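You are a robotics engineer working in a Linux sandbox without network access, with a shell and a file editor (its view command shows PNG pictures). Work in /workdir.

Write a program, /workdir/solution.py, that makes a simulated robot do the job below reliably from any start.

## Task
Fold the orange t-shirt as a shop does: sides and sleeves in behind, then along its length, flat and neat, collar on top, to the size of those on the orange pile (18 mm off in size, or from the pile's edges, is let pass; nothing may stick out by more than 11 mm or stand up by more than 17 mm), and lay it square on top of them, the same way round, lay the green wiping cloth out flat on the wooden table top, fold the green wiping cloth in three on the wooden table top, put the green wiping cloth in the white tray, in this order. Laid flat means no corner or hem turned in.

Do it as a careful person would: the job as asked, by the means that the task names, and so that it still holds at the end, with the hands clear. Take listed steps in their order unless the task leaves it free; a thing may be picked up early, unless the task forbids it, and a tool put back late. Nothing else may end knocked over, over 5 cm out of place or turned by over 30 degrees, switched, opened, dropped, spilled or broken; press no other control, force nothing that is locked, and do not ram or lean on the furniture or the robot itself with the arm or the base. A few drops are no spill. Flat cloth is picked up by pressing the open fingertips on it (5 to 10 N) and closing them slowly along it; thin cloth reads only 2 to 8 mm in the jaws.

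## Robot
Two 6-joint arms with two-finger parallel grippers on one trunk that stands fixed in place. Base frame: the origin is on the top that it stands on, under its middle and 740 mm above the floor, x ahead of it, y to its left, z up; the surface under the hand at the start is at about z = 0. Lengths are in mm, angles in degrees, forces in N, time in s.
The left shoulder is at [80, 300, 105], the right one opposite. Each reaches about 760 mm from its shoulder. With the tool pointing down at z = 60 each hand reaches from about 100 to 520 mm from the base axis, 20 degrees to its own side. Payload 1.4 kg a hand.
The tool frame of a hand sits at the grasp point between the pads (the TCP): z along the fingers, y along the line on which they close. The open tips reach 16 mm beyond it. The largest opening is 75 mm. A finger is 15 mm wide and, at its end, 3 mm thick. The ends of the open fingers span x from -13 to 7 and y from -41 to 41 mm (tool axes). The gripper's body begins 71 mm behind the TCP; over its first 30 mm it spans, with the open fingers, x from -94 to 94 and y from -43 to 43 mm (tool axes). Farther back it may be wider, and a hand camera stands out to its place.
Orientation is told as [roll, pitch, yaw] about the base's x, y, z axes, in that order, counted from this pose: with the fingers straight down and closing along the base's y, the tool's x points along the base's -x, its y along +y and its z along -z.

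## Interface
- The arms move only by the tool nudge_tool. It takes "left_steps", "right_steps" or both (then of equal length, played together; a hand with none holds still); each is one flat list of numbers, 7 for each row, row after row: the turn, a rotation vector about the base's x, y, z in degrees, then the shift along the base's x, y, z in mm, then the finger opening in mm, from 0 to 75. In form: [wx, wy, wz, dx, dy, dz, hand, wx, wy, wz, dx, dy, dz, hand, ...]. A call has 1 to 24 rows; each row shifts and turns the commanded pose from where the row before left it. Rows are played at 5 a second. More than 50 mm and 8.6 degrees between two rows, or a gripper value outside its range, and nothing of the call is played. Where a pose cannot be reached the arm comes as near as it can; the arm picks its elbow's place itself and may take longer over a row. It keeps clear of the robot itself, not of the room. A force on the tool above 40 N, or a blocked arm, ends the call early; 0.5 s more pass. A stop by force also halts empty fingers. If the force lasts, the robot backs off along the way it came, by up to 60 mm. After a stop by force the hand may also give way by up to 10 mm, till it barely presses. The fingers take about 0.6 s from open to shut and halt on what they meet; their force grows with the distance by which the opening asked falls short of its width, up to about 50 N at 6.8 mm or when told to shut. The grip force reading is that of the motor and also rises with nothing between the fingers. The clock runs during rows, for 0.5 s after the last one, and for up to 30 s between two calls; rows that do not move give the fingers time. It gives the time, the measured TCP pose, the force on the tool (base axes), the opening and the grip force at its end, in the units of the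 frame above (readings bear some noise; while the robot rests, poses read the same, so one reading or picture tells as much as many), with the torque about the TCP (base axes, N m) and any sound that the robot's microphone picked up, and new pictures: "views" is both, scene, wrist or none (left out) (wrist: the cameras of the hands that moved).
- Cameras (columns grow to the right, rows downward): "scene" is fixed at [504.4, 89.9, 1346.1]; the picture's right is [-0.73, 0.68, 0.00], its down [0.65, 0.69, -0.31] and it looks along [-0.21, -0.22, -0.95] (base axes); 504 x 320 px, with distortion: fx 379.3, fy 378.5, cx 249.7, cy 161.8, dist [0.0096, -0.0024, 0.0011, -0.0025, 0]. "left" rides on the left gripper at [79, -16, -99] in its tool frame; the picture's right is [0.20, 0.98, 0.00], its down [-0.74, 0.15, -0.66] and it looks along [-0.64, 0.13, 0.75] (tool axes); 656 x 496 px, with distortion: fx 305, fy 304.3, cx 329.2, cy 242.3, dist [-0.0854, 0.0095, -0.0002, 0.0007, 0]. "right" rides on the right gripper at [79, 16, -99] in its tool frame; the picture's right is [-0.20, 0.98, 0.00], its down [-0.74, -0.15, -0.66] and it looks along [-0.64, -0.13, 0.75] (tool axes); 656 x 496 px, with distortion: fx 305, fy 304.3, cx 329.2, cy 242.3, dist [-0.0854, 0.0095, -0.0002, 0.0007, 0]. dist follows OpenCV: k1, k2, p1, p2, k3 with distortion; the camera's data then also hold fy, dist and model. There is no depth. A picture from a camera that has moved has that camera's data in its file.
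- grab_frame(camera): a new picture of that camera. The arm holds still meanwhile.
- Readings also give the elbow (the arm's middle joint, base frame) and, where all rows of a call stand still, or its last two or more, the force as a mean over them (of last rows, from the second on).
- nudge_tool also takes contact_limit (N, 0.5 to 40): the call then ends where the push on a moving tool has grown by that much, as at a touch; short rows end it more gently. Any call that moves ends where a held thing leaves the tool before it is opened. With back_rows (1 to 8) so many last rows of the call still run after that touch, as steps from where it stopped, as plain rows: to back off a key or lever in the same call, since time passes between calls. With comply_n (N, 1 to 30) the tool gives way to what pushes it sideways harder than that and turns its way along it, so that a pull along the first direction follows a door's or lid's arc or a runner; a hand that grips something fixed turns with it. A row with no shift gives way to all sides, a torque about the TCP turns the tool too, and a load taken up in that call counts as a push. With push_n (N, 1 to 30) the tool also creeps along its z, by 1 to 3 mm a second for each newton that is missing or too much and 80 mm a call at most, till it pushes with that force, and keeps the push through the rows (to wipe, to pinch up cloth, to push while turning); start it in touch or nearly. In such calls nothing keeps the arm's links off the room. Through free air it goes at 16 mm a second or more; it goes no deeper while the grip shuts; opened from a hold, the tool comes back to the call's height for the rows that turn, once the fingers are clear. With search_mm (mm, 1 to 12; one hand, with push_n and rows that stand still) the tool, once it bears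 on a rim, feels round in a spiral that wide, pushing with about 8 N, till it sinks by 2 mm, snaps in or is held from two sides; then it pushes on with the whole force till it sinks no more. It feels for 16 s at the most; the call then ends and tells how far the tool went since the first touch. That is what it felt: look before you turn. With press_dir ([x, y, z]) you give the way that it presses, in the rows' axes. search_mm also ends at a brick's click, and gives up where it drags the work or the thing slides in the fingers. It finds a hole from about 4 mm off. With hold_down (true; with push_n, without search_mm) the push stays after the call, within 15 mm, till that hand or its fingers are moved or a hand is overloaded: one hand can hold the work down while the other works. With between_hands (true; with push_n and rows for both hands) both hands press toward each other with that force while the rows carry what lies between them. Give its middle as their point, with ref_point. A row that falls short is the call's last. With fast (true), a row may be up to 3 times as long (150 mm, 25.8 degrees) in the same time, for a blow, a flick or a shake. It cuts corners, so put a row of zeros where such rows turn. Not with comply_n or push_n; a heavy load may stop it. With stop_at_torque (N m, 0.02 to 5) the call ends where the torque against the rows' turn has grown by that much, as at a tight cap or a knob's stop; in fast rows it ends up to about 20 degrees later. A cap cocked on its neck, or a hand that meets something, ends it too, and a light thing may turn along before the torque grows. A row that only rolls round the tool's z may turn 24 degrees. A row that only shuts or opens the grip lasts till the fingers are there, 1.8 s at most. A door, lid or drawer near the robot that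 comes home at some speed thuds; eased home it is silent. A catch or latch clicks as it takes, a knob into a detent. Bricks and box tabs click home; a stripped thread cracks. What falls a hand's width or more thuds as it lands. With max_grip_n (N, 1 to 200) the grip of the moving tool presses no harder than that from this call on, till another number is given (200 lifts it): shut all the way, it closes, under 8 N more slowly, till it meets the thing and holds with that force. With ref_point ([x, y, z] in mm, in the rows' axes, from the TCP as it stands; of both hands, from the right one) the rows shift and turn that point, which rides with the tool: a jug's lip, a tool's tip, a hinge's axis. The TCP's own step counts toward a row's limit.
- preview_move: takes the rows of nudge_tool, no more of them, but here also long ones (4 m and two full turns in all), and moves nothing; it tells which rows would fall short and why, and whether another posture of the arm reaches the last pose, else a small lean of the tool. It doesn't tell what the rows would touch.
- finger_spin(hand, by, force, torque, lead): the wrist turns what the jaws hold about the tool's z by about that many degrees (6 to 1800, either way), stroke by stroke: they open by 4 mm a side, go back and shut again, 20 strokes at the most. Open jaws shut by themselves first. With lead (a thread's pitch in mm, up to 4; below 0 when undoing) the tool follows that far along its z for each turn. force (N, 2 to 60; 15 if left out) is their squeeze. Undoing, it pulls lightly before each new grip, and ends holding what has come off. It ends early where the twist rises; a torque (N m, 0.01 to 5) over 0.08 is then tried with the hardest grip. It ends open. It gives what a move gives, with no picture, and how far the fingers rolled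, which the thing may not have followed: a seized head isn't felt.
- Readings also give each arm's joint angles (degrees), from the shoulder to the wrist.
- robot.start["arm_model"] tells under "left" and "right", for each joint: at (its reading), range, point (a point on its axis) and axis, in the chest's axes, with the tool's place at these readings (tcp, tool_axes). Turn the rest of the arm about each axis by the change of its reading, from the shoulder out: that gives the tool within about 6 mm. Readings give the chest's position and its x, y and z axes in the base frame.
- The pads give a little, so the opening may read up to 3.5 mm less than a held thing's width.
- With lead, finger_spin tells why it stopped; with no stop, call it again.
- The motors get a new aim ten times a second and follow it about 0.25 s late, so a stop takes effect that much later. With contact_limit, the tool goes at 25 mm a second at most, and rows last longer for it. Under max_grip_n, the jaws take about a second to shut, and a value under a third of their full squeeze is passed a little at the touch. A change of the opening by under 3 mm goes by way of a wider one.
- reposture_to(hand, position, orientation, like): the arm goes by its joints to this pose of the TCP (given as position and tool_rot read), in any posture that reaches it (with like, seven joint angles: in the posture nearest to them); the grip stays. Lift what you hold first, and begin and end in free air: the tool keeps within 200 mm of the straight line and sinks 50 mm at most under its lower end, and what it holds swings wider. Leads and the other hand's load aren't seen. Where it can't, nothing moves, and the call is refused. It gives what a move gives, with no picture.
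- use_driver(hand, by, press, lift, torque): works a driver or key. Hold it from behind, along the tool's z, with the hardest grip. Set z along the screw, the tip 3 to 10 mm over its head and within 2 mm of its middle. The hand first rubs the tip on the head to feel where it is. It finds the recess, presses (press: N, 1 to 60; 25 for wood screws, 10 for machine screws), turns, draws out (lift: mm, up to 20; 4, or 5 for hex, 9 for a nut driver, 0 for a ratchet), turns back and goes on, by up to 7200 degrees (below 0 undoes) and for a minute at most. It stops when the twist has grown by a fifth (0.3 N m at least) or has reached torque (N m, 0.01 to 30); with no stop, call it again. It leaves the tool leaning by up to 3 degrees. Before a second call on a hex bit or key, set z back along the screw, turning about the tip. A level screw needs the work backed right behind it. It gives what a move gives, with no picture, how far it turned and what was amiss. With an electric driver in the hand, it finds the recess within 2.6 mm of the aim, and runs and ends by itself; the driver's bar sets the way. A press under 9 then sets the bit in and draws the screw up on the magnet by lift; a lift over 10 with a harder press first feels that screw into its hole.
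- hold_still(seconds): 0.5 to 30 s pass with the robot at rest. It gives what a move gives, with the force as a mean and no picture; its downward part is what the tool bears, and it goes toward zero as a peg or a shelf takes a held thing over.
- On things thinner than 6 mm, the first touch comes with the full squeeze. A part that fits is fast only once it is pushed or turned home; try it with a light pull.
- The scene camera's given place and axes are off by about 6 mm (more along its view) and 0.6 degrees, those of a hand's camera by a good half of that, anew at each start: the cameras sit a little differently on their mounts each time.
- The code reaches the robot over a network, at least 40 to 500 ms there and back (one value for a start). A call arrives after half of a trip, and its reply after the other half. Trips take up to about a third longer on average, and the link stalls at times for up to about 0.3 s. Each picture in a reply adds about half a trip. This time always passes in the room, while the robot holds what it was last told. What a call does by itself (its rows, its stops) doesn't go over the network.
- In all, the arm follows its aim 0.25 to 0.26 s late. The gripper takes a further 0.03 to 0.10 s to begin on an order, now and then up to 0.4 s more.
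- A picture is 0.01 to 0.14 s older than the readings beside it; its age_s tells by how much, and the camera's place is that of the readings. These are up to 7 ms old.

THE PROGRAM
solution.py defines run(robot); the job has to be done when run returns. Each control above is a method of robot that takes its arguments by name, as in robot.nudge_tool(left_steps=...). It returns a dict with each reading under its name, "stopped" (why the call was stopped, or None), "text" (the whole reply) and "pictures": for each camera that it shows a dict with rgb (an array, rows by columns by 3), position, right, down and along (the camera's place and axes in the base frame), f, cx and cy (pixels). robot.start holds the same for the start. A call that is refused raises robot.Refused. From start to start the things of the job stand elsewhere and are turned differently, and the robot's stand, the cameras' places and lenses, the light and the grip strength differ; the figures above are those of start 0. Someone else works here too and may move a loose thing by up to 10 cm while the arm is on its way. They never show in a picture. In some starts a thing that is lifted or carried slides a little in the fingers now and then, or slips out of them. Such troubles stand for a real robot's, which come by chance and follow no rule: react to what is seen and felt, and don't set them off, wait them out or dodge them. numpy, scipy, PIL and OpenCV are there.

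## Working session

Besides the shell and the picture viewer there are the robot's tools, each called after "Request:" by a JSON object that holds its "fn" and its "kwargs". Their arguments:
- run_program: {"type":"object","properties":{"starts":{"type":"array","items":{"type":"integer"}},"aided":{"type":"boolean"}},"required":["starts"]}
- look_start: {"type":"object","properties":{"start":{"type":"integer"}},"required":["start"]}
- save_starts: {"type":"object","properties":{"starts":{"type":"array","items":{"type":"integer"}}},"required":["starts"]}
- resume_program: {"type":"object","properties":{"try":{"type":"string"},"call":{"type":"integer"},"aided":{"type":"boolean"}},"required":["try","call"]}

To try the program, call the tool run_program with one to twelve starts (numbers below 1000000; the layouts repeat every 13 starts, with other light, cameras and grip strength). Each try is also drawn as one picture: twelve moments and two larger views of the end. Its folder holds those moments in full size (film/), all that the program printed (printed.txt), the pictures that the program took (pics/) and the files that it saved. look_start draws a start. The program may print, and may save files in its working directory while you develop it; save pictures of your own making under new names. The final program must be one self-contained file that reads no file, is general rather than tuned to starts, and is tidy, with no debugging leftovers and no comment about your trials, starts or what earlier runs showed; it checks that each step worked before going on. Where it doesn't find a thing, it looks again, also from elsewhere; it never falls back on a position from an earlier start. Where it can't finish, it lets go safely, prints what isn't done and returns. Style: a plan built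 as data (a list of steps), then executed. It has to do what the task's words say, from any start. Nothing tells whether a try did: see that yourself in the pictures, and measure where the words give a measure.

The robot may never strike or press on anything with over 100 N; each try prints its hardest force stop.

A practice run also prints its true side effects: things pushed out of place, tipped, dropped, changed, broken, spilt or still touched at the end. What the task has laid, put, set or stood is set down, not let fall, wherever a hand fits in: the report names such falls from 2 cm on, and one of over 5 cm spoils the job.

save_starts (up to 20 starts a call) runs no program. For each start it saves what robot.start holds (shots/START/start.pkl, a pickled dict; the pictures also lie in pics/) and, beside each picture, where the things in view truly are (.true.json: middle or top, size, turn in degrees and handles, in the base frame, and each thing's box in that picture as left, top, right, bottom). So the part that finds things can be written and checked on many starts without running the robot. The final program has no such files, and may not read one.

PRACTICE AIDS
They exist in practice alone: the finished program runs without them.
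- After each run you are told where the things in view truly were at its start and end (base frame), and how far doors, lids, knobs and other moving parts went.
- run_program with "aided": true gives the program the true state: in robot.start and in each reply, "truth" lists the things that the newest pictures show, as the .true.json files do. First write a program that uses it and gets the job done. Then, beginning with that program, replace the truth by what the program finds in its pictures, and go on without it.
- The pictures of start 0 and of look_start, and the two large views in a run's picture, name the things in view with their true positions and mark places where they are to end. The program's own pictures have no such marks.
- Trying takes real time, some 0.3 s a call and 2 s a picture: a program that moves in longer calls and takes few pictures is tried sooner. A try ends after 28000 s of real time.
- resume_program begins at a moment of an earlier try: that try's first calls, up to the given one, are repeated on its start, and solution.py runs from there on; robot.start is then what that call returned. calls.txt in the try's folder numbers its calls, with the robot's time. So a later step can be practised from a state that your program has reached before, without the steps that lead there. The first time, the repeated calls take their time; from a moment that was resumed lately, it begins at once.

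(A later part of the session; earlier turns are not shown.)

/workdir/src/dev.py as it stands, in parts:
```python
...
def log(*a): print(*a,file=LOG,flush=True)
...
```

View /workdir/v/a.png

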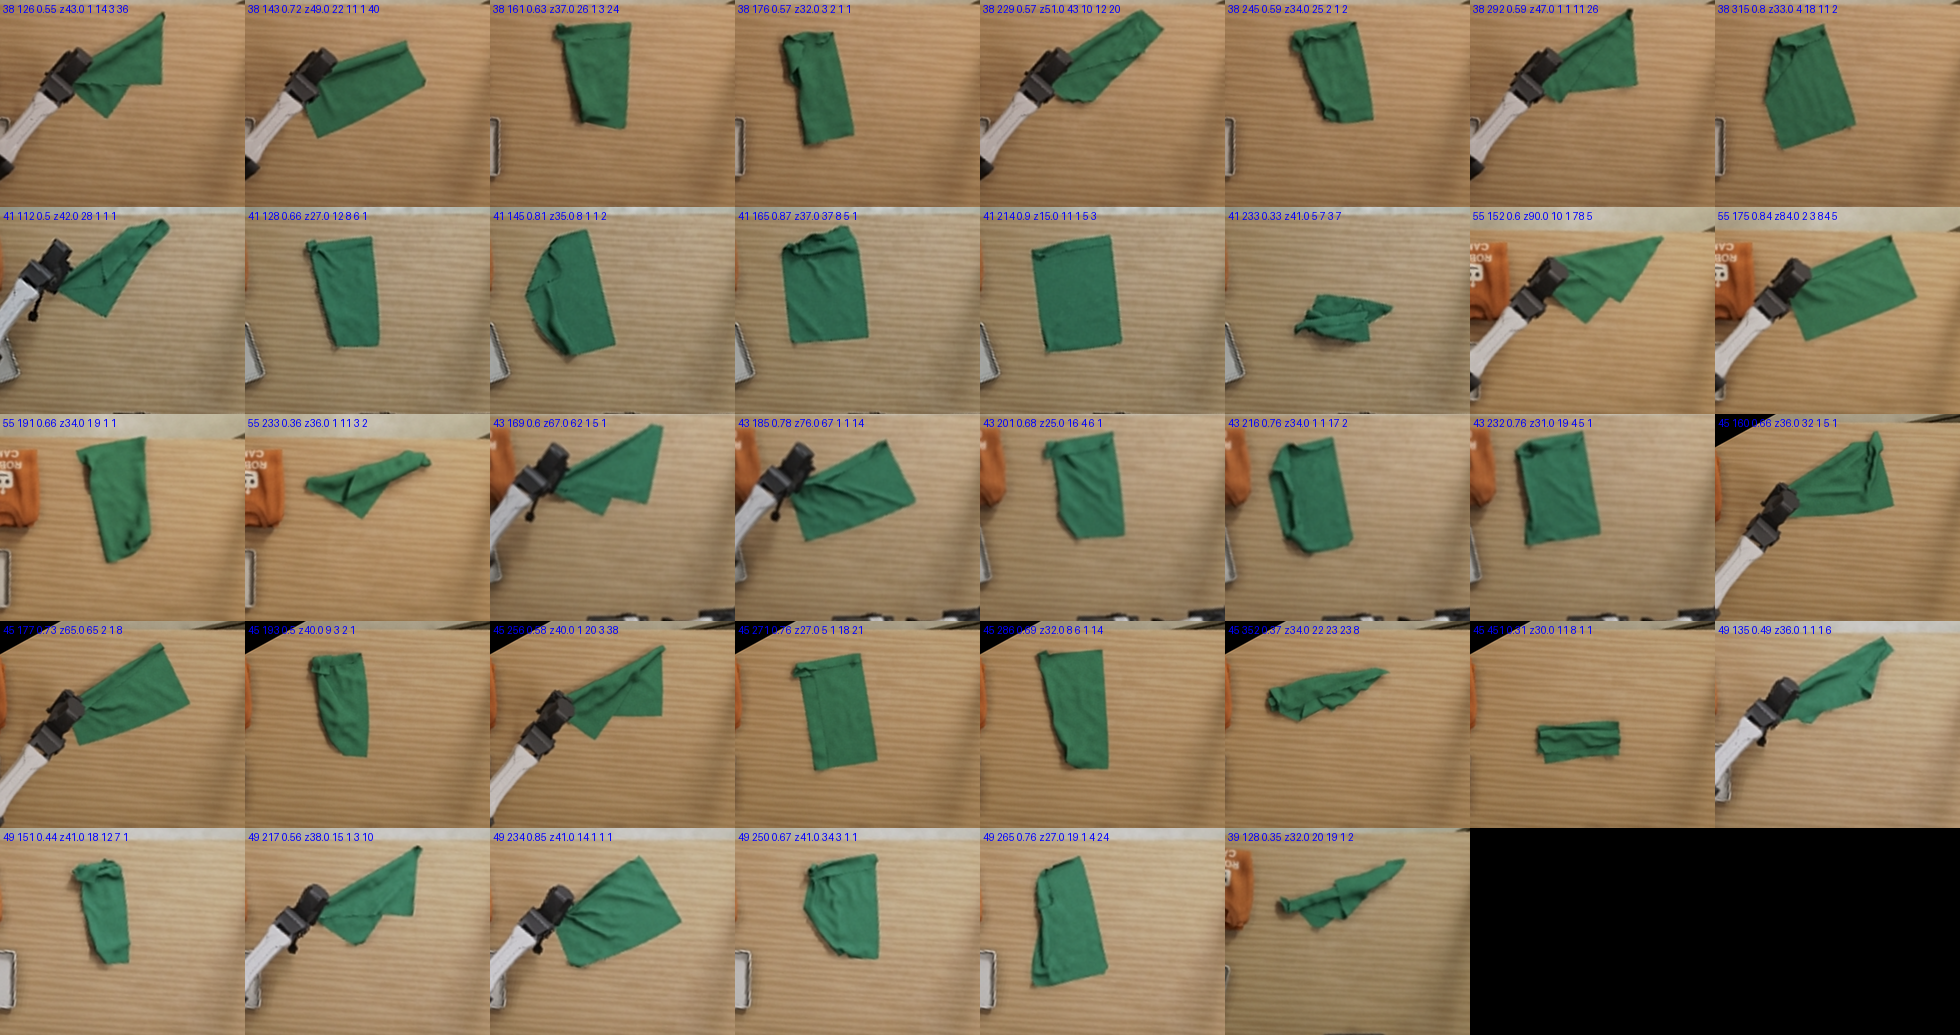

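```bash
cd /workdir; DOTS=1 python3 tools/tops.py 037 330 6 200,760,-620,0 38:143,161,229,245,292,315 55:152,175,191 43:169,185,201 45:160,177,193 49:217,234,250 41:112,128 45:256,271 47:137,153; cp v/a.png v/b.png; python3 /tmp/an/pile.py 037 38 39 40 41 55 43 44 45 59 47 49 50; for s in 38 55 43 45 49 47 44 40 50; do echo == $s; awk '/ROUND/{f=1} f' runs/037_start$s/log.txt | grep -E "^edge left|^tail|held.*\|l |^next|^took" | head -7 | cut -c1-170; done
```

```text
(1980, 1192)
38 centre [10. 11.] neck [-108.    6.] hem [array([-100.,  -67.]), array([-106.,   80.])] [215.0, 244.0, 21.0]
39 centre [17.  4.] neck [-95. -19.] hem [array([-96., -63.]), array([-102.,   78.])] [215.0, 244.0, 21.0]
40 centre [ 8. -2.] neck [-115.  -13.] hem [array([-105.,  -72.]), array([-101.,   56.])] [215.0, 244.0, 21.0]
41 centre [12. -1.] neck [-104.  -15.] hem [array([-102.,  -70.]), array([-107.,   76.])] [215.0, 244.0, 21.0]
55 centre [9. 5.] neck [-105.    9.] hem [array([-99., -62.]), array([-108.,   73.])] [215.0, 244.0, 21.0]
43 centre [-1.  5.] neck [-121.   -1.] hem [array([-89., -56.]), array([-107.,   90.])] [215.0, 244.0, 21.0]
44 centre [ 9. -0.] neck [-105.   -1.] hem [array([-106.,  -60.]), array([-98.,  88.])] [215.0, 244.0, 21.0]
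45 centre [18. 10.] neck [-91.  -6.] hem [array([-99., -62.]), array([-102.,   77.])] [215.0, 244.0, 21.0]
59 centre [ 7. -8.] neck [-106.  -15.] hem [array([-108.,  -72.]), array([-104.,   66.])] [215.0, 244.0, 21.0]
47 centre [ 6. -0.] neck [-114.   -6.] hem [array([-103.,  -66.]), array([-104.,   75.])] [215.0, 244.0, 21.0]
49 centre [5. 1.] neck [-108.   -6.] hem [array([-96., -65.]), array([-108.,   70.])] [215.0, 244.0, 21.0]
50 centre [7. 1.] neck [-110.    9.] hem [array([-106.,  -67.]), array([-111.,   78.])] [215.0, 244.0, 21.0]
== 38
tail [ 298. -266.] 293
tail [ 386. -152.] 421
edge left TipGrip [ 390.3 -153. ] [ 389.6 -153. ] bite 32.0 head -14 tilt (39, 0) normal 76 fit 0.93 [ 10.6  -0.2 -10.   -1.5   6.5   9.4]
111 held     t=196.7 |l [ 371.8 -180.3   20.2] err[0. 0. 0.] rot[0. 0. 0.] F[ 0.9 -0.2 -0.1] w0.0 stopped in row 2 (left hand): the held thing left the tool; the commande
edge left TipGrip [ 389.6 -153. ] [ 389.2 -156.6] bite 37.0 head -14 tilt (36, 0) normal 76 fit 0.88 [  9.9  -3.4 -16.    0.9   8.4  11.3]
118 held     t=207.0 |l [ 369.2 -189.3   25.6] err[-1.1 -0.2  2.8] rot[-0.1 -0.1 -0.3] F[-1.6  4.6 -0.2] w1.9 
next [516.1 -91.2] 0.49 [ 672.7 -441.5]
== 55
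tail [ 200. -450.] 127
tail [ 376. -242.] 326
tail [ 330. -140.] 421
edge left TipGrip [ 330.1 -139. ] [ 331.  -136.9] bite 33.0 head -18 tilt (24, 0) normal 72 fit 0.93 [-3.2 -7.7 -7.3 -0.5  4.6  2.5]
137 held     t=230.3 |l [ 327.6 -159.4   21.9] err[3.9 1.2 3. ] rot[-0.3 -0.1  0. ] F[-0.1 -0.7  0.5] w0.0 
edge left TipGrip [ 331.  -136.9] [ 331.1 -137. ] bite 40.0 head -18 tilt (24, 0) normal 72 fit 0.95 [-1.7 -5.6 -6.2 -0.5  4.8  2.7]
144 held     t=240.5 |l [ 321.4 -165.5   12.3] err[ 1.3  3.9 -6.5] rot[0.9 0.1 0.2] F[-1.4  3.   0.5] w2.4 
== 43
tail [ 334. -302.] 244
tail [ 320. -232.] 318
tail [ 336. -218.] 329
tail [ 456. -180.] 395
edge left TipGrip [ 454.6 -178.5] [ 453.8 -180.5] bite 42.0 head -40 tilt (39, 0) normal 50 fit 0.95 [ 17.    0.6 -15.   -0.9   5.4   1.7]
160 held     t=299.4 |l [ 409.8 -215.    26.3] err[ 0.3 -1.9  1.6] rot[-0.1  0.6 -0.2] F[-1.5  2.3 -0.9] w2.0 
next [ 538.9 -108.7] 0.57 [ 683.4 -454.2]
== 45
tail [ 404. -574.] 124
tail [ 430. -306.] 285
tail [ 260. -192.] 360
edge left TipGrip [ 274.1 -199.7] [ 271.4 -208.9] bite 29.0 head -18 tilt (36, 0) normal 72 fit 0.83 [-12.6 -13.6  -2.8   4.8   0.6  -1.6]
140 held     t=223.4 |l [ 278.4 -221.4   16. ] err[3.4 1.5 5.6] rot[-0.1 -0.5  0.4] F[-1.3  4.  -0.4] w1.0 
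edge left TipGrip [ 271.4 -208.9] [ 266.3 -213.2] bite 25.0 head -18 tilt (36, 0) normal 72 fit 0.71 [-9.5 -6.2 -4.3  5.1  1.4 -2.2]
147 held     t=232.8 |l [ 272.6 -227.8   15.3] err[4.5 3.  4. ] rot[ 0.3 -1.   0.5] F[-0.7  2.4  0.8] w1.7 
== 49
tail [ 332. -256.] 325
tail [ 306. -216.] 359
tail [ 262. -220.] 354
edge left TipGrip [ 249.9 -229.6] [ 251.1 -230.3] bite 32.0 head -119 tilt (39, 0) normal 151 fit 0.96 [-12.2 -25.1  -9.5   0.6   3.4  -4. ]
124 held     t=210.1 |l [ 289.2 -218.7   17.3] err[-2.2  1.9 -2.1] rot[0.4 0.3 0.1] F[-0.7  1.   0. ] w2.2 
next [ 501.7 -115.5] 0.45 [ 652.2 -451.9]
took [438.0, -204.0] 24
== 47
tail [ 250. -236.] 334
tail [ 372. -168.] 409
edge left TipGrip [ 374.7 -168.2] [ 374.  -168.5] bite 31.0 head -26 tilt (33, 0) normal 64 fit 0.96 [ 16.   -0.8 -13.8  -3.6   7.8   4.7]
111 held     t=186.8 |l [ 344.9 -191.8   21.7] err[ 0.7  3.7 -3.2] rot[ 0.5  0.4 -0.2] F[ 0.3  1.2 -0.2] w2.8 
next [524.  -86.5] 0.53 [ 673.4 -452.6]
took [522.0, -408.0] 0
next [522.7 -91.1] 0.92 [ 657.  -405.4]
== 44
tail [ 322. -166.] 374
tail [ 278. -132.] 408
edge left TipGrip [ 279.7 -131. ] [ 280.1 -129.8] bite 32.0 head -3 tilt (24, 0) normal 87 fit 0.96 [ 8.8  6.3 -3.8 -1.3 -3.   4.2]
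112 held     t=203.4 |l [ 269.2 -166.1   18.5] err[-0.3  2.  -0.1] rot[ 0.2  0.5 -0. ] F[-2.1  3.1 -0.5] w1.8 
next [516.8 -92.4] 0.44 [ 685.5 -441. ]
took [524.0, -374.0] 0
next [519.7 -94.9] 0.92 [ 665.6 -398.6]
== 40
tail [ 248. -152.] 416
edge left TipGrip [ 251.3 -151.3] [ 251.8 -144.6] bite 39.0 head -7 tilt (27, 0) normal 83 fit 0.95 [ 5.6 10.9 -9.7 -1.3  2.2  2.5]
 99 held     t=195.4 |l [ 242.7 -192.    25.1] err[ 1.6  2.2 -0.8] rot[-0.   0.3 -0.1] F[-0.8  3.3 -0.8] w2.1 
next [515.7 -91.3] 0.57 [ 669.5 -451.3]
took [408.0, -264.0] 0
edge left TipGrip [ 294.3 -174.1] [ 294.1 -173.9] bite 32.0 head -83 tilt (21, 0) normal 187 fit 0.99 [ 11.2   2.4 -11.8   0.1   5.6  -0.1]
132 held     t=255.7 |l [ 310.3 -173.4   21.2] err[-4.2 -1.1 -4.5] rot[ 0.2  0.5 -0.2] F[-1.4  3.  -0.8] w2.2 |r [ 353.4 -354.5    7.1] err[-5.5  3.3 -4.1] rot[0.8 1.2 0.
== 50
tail [ 388. -166.] 406
edge left TipGrip [ 388.5 -165. ] [ 380.1 -168.7] bite 31.0 head -25 tilt (33, 0) normal 65 fit 0.86 [  6.1 -15.3  -7.7   0.9   2.7  -1.1]
 97 held     t=189.4 |l [ 361.7 -178.6   11.8] err[ 0.7  2.9 -2.6] rot[ 0.2  0.4 -0. ] F[-0.9  1.7 -1.6] w0.0 
edge left TipGrip [ 380.1 -168.7] [ 384.6 -169.4] bite 36.0 head -25 tilt (33, 0) normal 65 fit 0.87 [  9.8 -13.2  -4.3   0.3   3.6  -1.3]
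104 held     t=200.8 |l [ 361.1 -185.7   15.3] err[0. 0. 0.] rot[0. 0. 0.] F[ 0.4 -1.9  0. ] w0.1 stopped in row 2 (left hand): the held thing left the tool; the commande
edge left TipGrip [ 384.6 -169.4] [ 386.  -165.6] bite 49.0 head -25 tilt (33, 0) normal 65 fit 0.89 [  9.7 -12.7  -3.5   0.8   3.5  -0.4]
111 held     t=212.3 |l [ 353.6 -193.4   11.7] err[-2.1  3.9 -1.9] rot[ 0.6 -0.1 -0.1] F[-1.8  4.5  0.2] w1.5 
```

View /workdir/v/b.png

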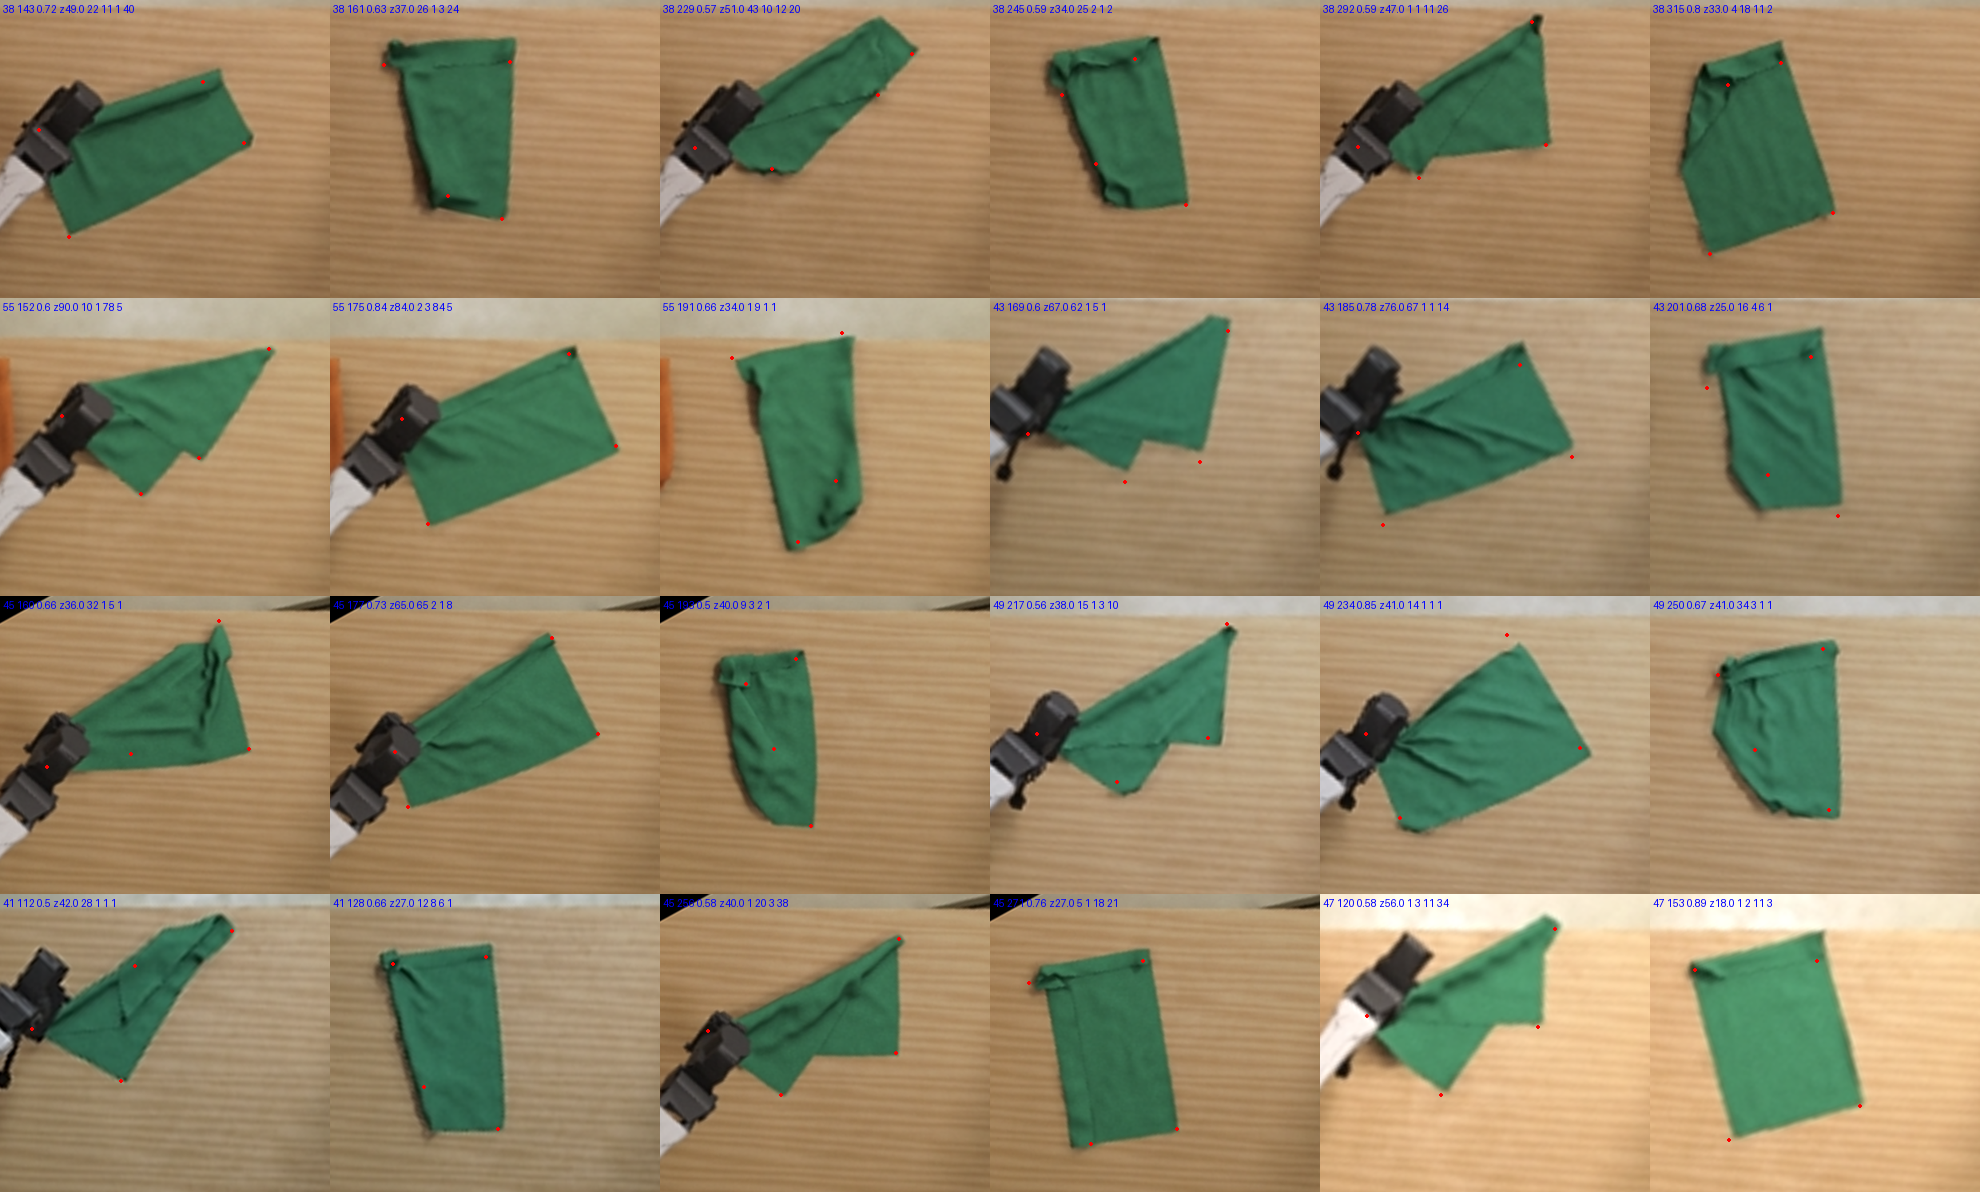

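View /workdir/v/a.png

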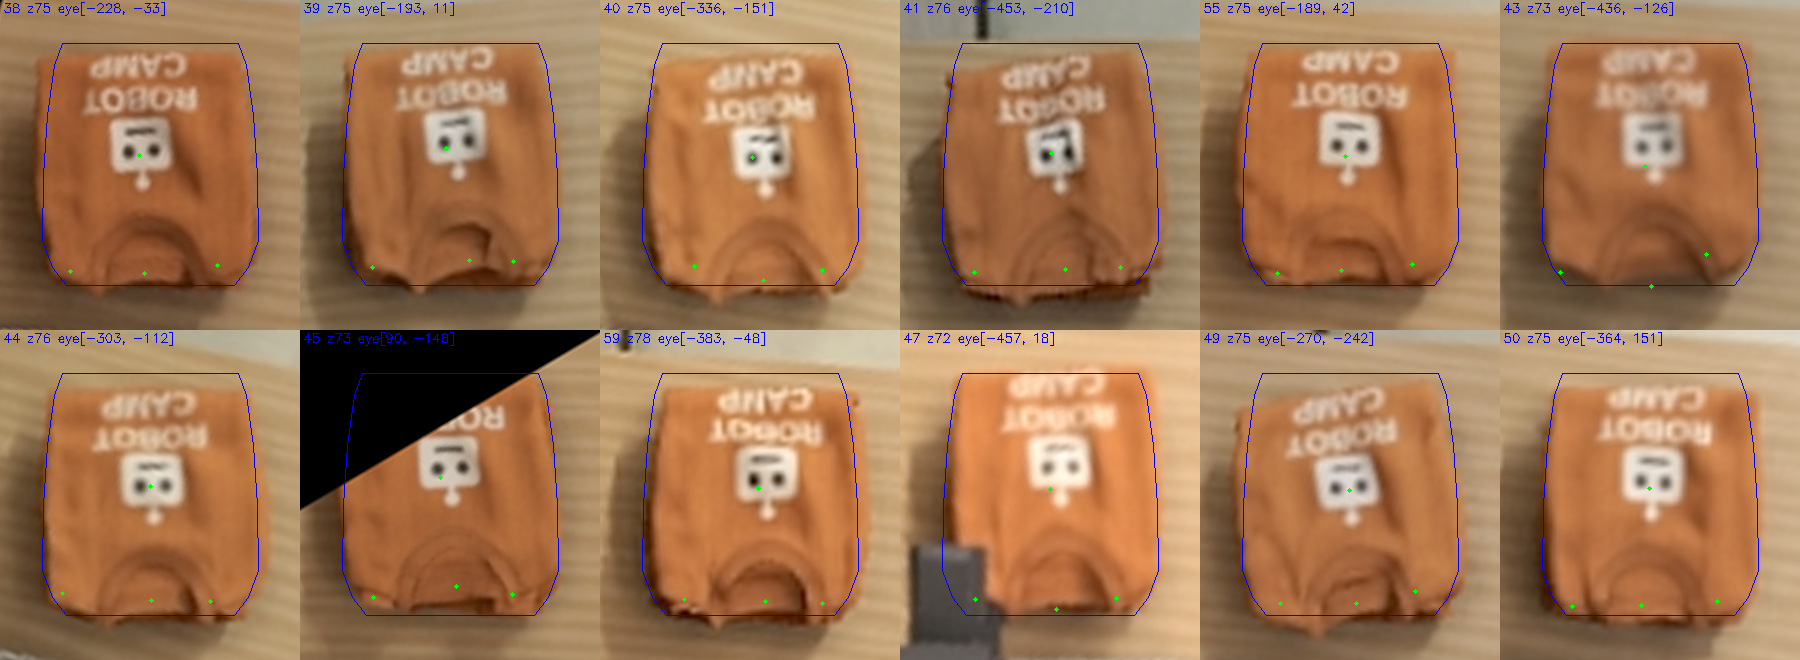

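```bash
cd /workdir; echo wide; for r in 031 037; do for d in runs/${r}_start*; do awk -v d=$d '/^TRUTH/{match($0,/lies_open.: [0-9.]+/); lo=substr($0,RSTART+12,RLENGTH-12)} /^next/{ n=split($0,a,"] "); split(a[2],b," "); if (b[1]>0.6) printf "%s/%s ", b[1], lo}' $d/log.txt; done; done; echo; echo reach; for d in runs/037_start* runs/031_start*; do grep ^reach $d/log.txt | uniq | awk '{printf "%s,%s ", $2,$3}'; echo -n " | "; done; echo; grep -B8 -A3 "SETBACK stopped in row 9" runs/037_start41/log.txt | cut -c1-260; grep -B4 -A1 "SETBACK left hand out" runs/037_start39/log.txt runs/037_start45/log.txt -h| cut -c1-260; cat src/e17.py; python3 - <<'EOF'
import re,glob,numpy as np
dev=[]
for d in glob.glob('/workdir/runs/037_start*'):
    rows={'left':[],'right':[]}
    for l in open(d+'/log.txt'):
        if l.startswith('edge'):
            e=np.array(l[l.rindex('[')+1:l.rindex(']')].split(),float); rows[l.split()[1]].append(e)
    for s,r in rows.items():
        r=np.array(r); m=np.median(r,0); x=np.linalg.norm(r[:,:2]-m[:2],axis=1); print(d[-2:],s,len(r),m.round(0),np.sort(x)[-4:].round())
EOF
```

```text
wide
0.9/0.95 0.66/0.7 0.66/0.73 0.89/0.93 0.73/0.78 0.85/0.87 0.8/0.83 0.86/0.96 0.98/0.95 0.82/0.79 0.76/0.73 0.63/0.64 0.82/0.8 0.66/0.72 0.77/0.78 0.82/0.83 0.92/0.96 0.67/0.73 0.92/0.97 0.84/0.85 0.81/0.84 
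reach
661,374 552,231 505,234  | 698,368 575,236 512,241  | 666,356 566,231 510,233  | 627,361 556,242  | 697,394 584,255  | 647,376 546,255 504,249  |  | 655,383 543,250 497,254  | 634,351 537,227 505,232  | 670,397 562,268 523,269  | 706,353 582,206 504,209  | 594,348 649,359 555,232 495,224  | 679,367 563,234 500,235  |  |  | 695,387 568,235 519,243  | 662,368 543,235 505,221  | 666,388 562,259 516,255  | 640,388 541,248 500,244  | 632,380 534,246 509,240  | 630,389 537,272 516,265  | 733,378 590,232 494,223  | 665,382 546,234 488,244  | 645,366 540,222 490,223  | 
lay slant -3 width 165 {'left': array([-90.,  12.]), 'right': array([-80.,   2.])}
way -1 across ['left', 'right']
222 carry    t=356.6 |l [ 311.6 -161.   372.3] err[ 0.4 -1.9 -8.7] rot[ 1.1  1.  -0.3] F[ 0.7 -3.2  1.7] w2.7 |r [ 347.2 -326.   384.4] err[0.4 0.8 3.4] rot[-1.1 -0.3 -0.5] F[-0.7  0.8  0.2] w1.7 
223 carry    t=357.4 |l [ 311.5 -163.8  375. ] err[ 0.3 -4.9 -6. ] rot[ 0.3  0.7 -0.4] F[ 0.6 -1.7  0.6] w2.7 |r [ 348.3 -337.5  381.2] err[-1.8  4.7  0.2] rot[0.4 0.7 0.5] F[ 0.4  2.  -1.4] w1.7 
taut 187 178
224 carry    t=358.2 |l [ 307.9 -168.8  379.3] err[ -3.2 -10.1  -1.7] rot[-1.   0.3 -1. ] F[ 1.  -3.8  1.9] w2.7 |r [ 350.2 -347.   382.1] err[-3.1 10.7  1.1] rot[1.1 0.6 1.2] F[-0.7  4.9 -2.4] w1.7 
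taut 203 183
225 carry    t=361.3 |l [639.4 -89.1 414.6] err[0. 0. 0.] rot[0. 0. 0.] F[-5.   3.7 -2.3] w2.7 |r [ 684.6 -265.8  375.4] err[0. 0. 0.] rot[0. 0. 0.] F[ 2.7 -0.2  2.2] w1.7 stopped in row 9 (left hand): the arm was blocked; the commanded pose is now the measure
SETBACK stopped in row 9 (left hand): the arm was blocked; the commanded pose is now the measured one
229 free     t=368.4 |l [ 360.6 -107.5  155.9] err[  3.2  -1.8 -10.5] rot[1.2 0.3 0.5] F[ 0.5 -1.4 -1.3] w22.5 |r [ 406.4 -353.9  111.9] err[  3.8   0.5 -10.8] rot[ 0.6  1.  -0.6] F[ 0.   0.7 -1.1] w21.6 
TRUTH 233 372.7 {'centre': [394.0, -251.0, 11.0], 'top_z': 41.0, 'own_corners': [[350.0, -114.0, 5.0], [406.0, -333.0, 7.0], [443.0, -425.0, 3.0], [482.0, -183.0, 7.0]], 'lies_open': 0.33}
oblong 1 14.0 [-44.  -13.8] -57 292 135 [160.4 112.3  56.1  89.   69. ]
oblong 0.67 30 [-15.2  -3.7] 3 375 249 [123.2   1.8   8.    9.1   2.2]
oblong 1 26 [-15.2  -3.7] 3 375 249 [8.8 1.8 8.  9.1 2.2]
STEP fold the green cloth's near third in call 415 t 790.4
416 above    t=793.8 |l [ 271.5 -175.9  106.2] err[0. 0. 0.] rot[0. 0. 0.] F[-0.3  0.4 -1. ] w41.7 |r [ 257.6 -370.6   81.5] err[0. 0. 0.] rot[0. 0. 0.] F[ 1.  -0.3  1.3] w41.6  left hand out of reach, approached as far as the arm can: row 7 (row 7: joint 4 at
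SETBACK left hand out of reach, approached as far as the arm can: row 7 (row 7: joint 4 at its end (1 is at the shoulder); short by 13.0 mm and 2.0 degrees)
TRUTH 421 799.6 {'centre': [436.0, -260.0, 2.0], 'top_z': 22.0, 'own_corners': [[631.0, -376.0, 11.0], [611.0, -133.0, 22.0], [257.0, -144.0, 1.0], [257.0, -388.0, 1.0]], 'lies_open': 0.98}
--
taut 245 231
441 carry    t=681.6 |l [ 327.  -181.4  387.9] err[-2.  -9.1  6.9] rot[-1.9  0.3  0.2] F[ 0.  -3.4  0.7] w1.2 |r [ 374.  -408.8  380.7] err[-9.2 18.9 -0.3] rot[3.4 0.4 2.2] F[-1.   3.3 -1.4] w2.4 
taut 261 232
442 carry    t=683.0 |l [ 277.3 -177.   388.6] err[0. 0. 0.] rot[0. 0. 0.] F[-0.6  0.1 -0.8] w1.3 |r [ 288.9 -408.5  380.8] err[0. 0. 0.] rot[0. 0. 0.] F[0.8 2.5 1.8] w2.4  left hand out of reach, approached as far as the arm can: row 4 (row 4: the arm can't t
SETBACK left hand out of reach, approached as far as the arm can: row 4 (row 4: the arm can't take that pose from this posture; short by 36.0 mm and 11.0 degrees)
446 free     t=689.2 |l [371.  -75.2  83. ] err[ -3.2   3.1 -11. ] rot[1.4 1.2 0.4] F[-0.1 -0.4 -0.7] w21.9 |r [ 385.6 -387.7   68.9] err[-0.1 -5.9 -6.1] rot[-1.3  0.2 -1.2] F[ 0.5  0.9 -1.9] w21.5 


def run(robot):
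    global SEE
    if robot.start['clock']>0:
        robot.start['pictures']={c:robot.grab_frame(camera=c)['pictures'][c] for c in ('scene','left','right')}
    rig=begin(robot); n=which(robot); job=Job(); BUDGET[0]=1150
    plan=PLAN[6:]
    if robot.start['clock']>0:
        job.pile.pose=np.array({7:(574,187,4),9:(502,145,9),1:(523,164,10)}[n],float); rig.obstacles[job.pile]=PILE_TOP+40; job.green_at=job.mat.origin; PHASE[0]='green'
        #RESUME
        log('ROUND',0,G); log('LEFT',[s.aim for s in execute(plan[1:5],rig,job)]); rig.park(); rig.look('scene')
        rig.travel({'right':rig.pose('right',(300,-230),130,10,75,lean=20)}); wrist(rig,'right','fend')
        return
    W=[{}]
    find_shirt(rig,job,3); dump(rig); rig.obstacles[job.pile]=PILE_TOP+40
    greens(rig,job,plan,[W[n%len(W)]])
41 left 17 [  6.  18. -11.   1.   3.  -1.] [12. 13. 30. 71.]
41 right 28 [  4. -10.   0.  -2.  -1.   2.] [13. 15. 16. 21.]
55 left 12 [-4. -6. -7. -0.  2.  1.] [ 5.  8.  8. 12.]
55 right 24 [-4. -3. -3.  1.  1.  1.] [11. 12. 14. 15.]
49 left 14 [ -7. -19.  -6.  -0.   2.  -2.] [ 9.  9. 10. 10.]
49 right 23 [-12. -18.  -3.   0.   0.   1.] [6. 6. 7. 9.]
50 left 9 [ 10. -12.  -3.  -0.   2.   1.] [2. 4. 5. 7.]
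50 right 10 [ 6. -4. -2.  2.  0.  2.] [ 5.  8.  8. 11.]
38 left 13 [ 10.   6. -10.  -1.   3.   5.] [ 7.  8. 10. 22.]
38 right 28 [ 3. -5. -3.  0.  0. -1.] [10. 10. 11. 11.]
44 left 7 [11.  6. -5. -3. -0.  2.] [3. 4. 4. 7.]
44 right 12 [ 7. 11. -3.  2.  1. -0.] [ 9. 12. 16. 21.]
47 left 10 [18.  5. -8. -0.  5.  1.] [ 6.  6.  8. 14.]
47 right 16 [  6. -10.  -2.  -1.   0.  -1.] [ 8. 11. 15. 20.]
39 left 17 [ 13.   8. -11.   0.   4.   1.] [5. 5. 6. 9.]
39 right 33 [ 11. -11.  -0.  -1.  -0.   0.] [12. 15. 22. 24.]
43 left 14 [28.  8. -9.  0.  4.  1.] [ 7.  8. 11. 13.]
43 right 31 [21.  0. -3.  0.  0. -1.] [13. 13. 16. 19.]
45 left 14 [ -4. -15.  -3.  -1.   1.  -1.] [ 9. 10. 11. 19.]
45 right 27 [-1. -7. -6. -0.  1.  0.] [12. 14. 20. 22.]
59 left 12 [-0. -3. -4. -2.  2.  3.] [ 5.  5.  7. 12.]
59 right 27 [-1. -5. -2. -2. -0. -2.] [17. 18. 25. 26.]
40 left 8 [  9.   5. -11.  -1.   4.   0.] [4. 6. 6. 7.]
40 right 10 [ -0. -10.  -2.   0.  -0.  -1.] [3. 3. 4. 5.]
```

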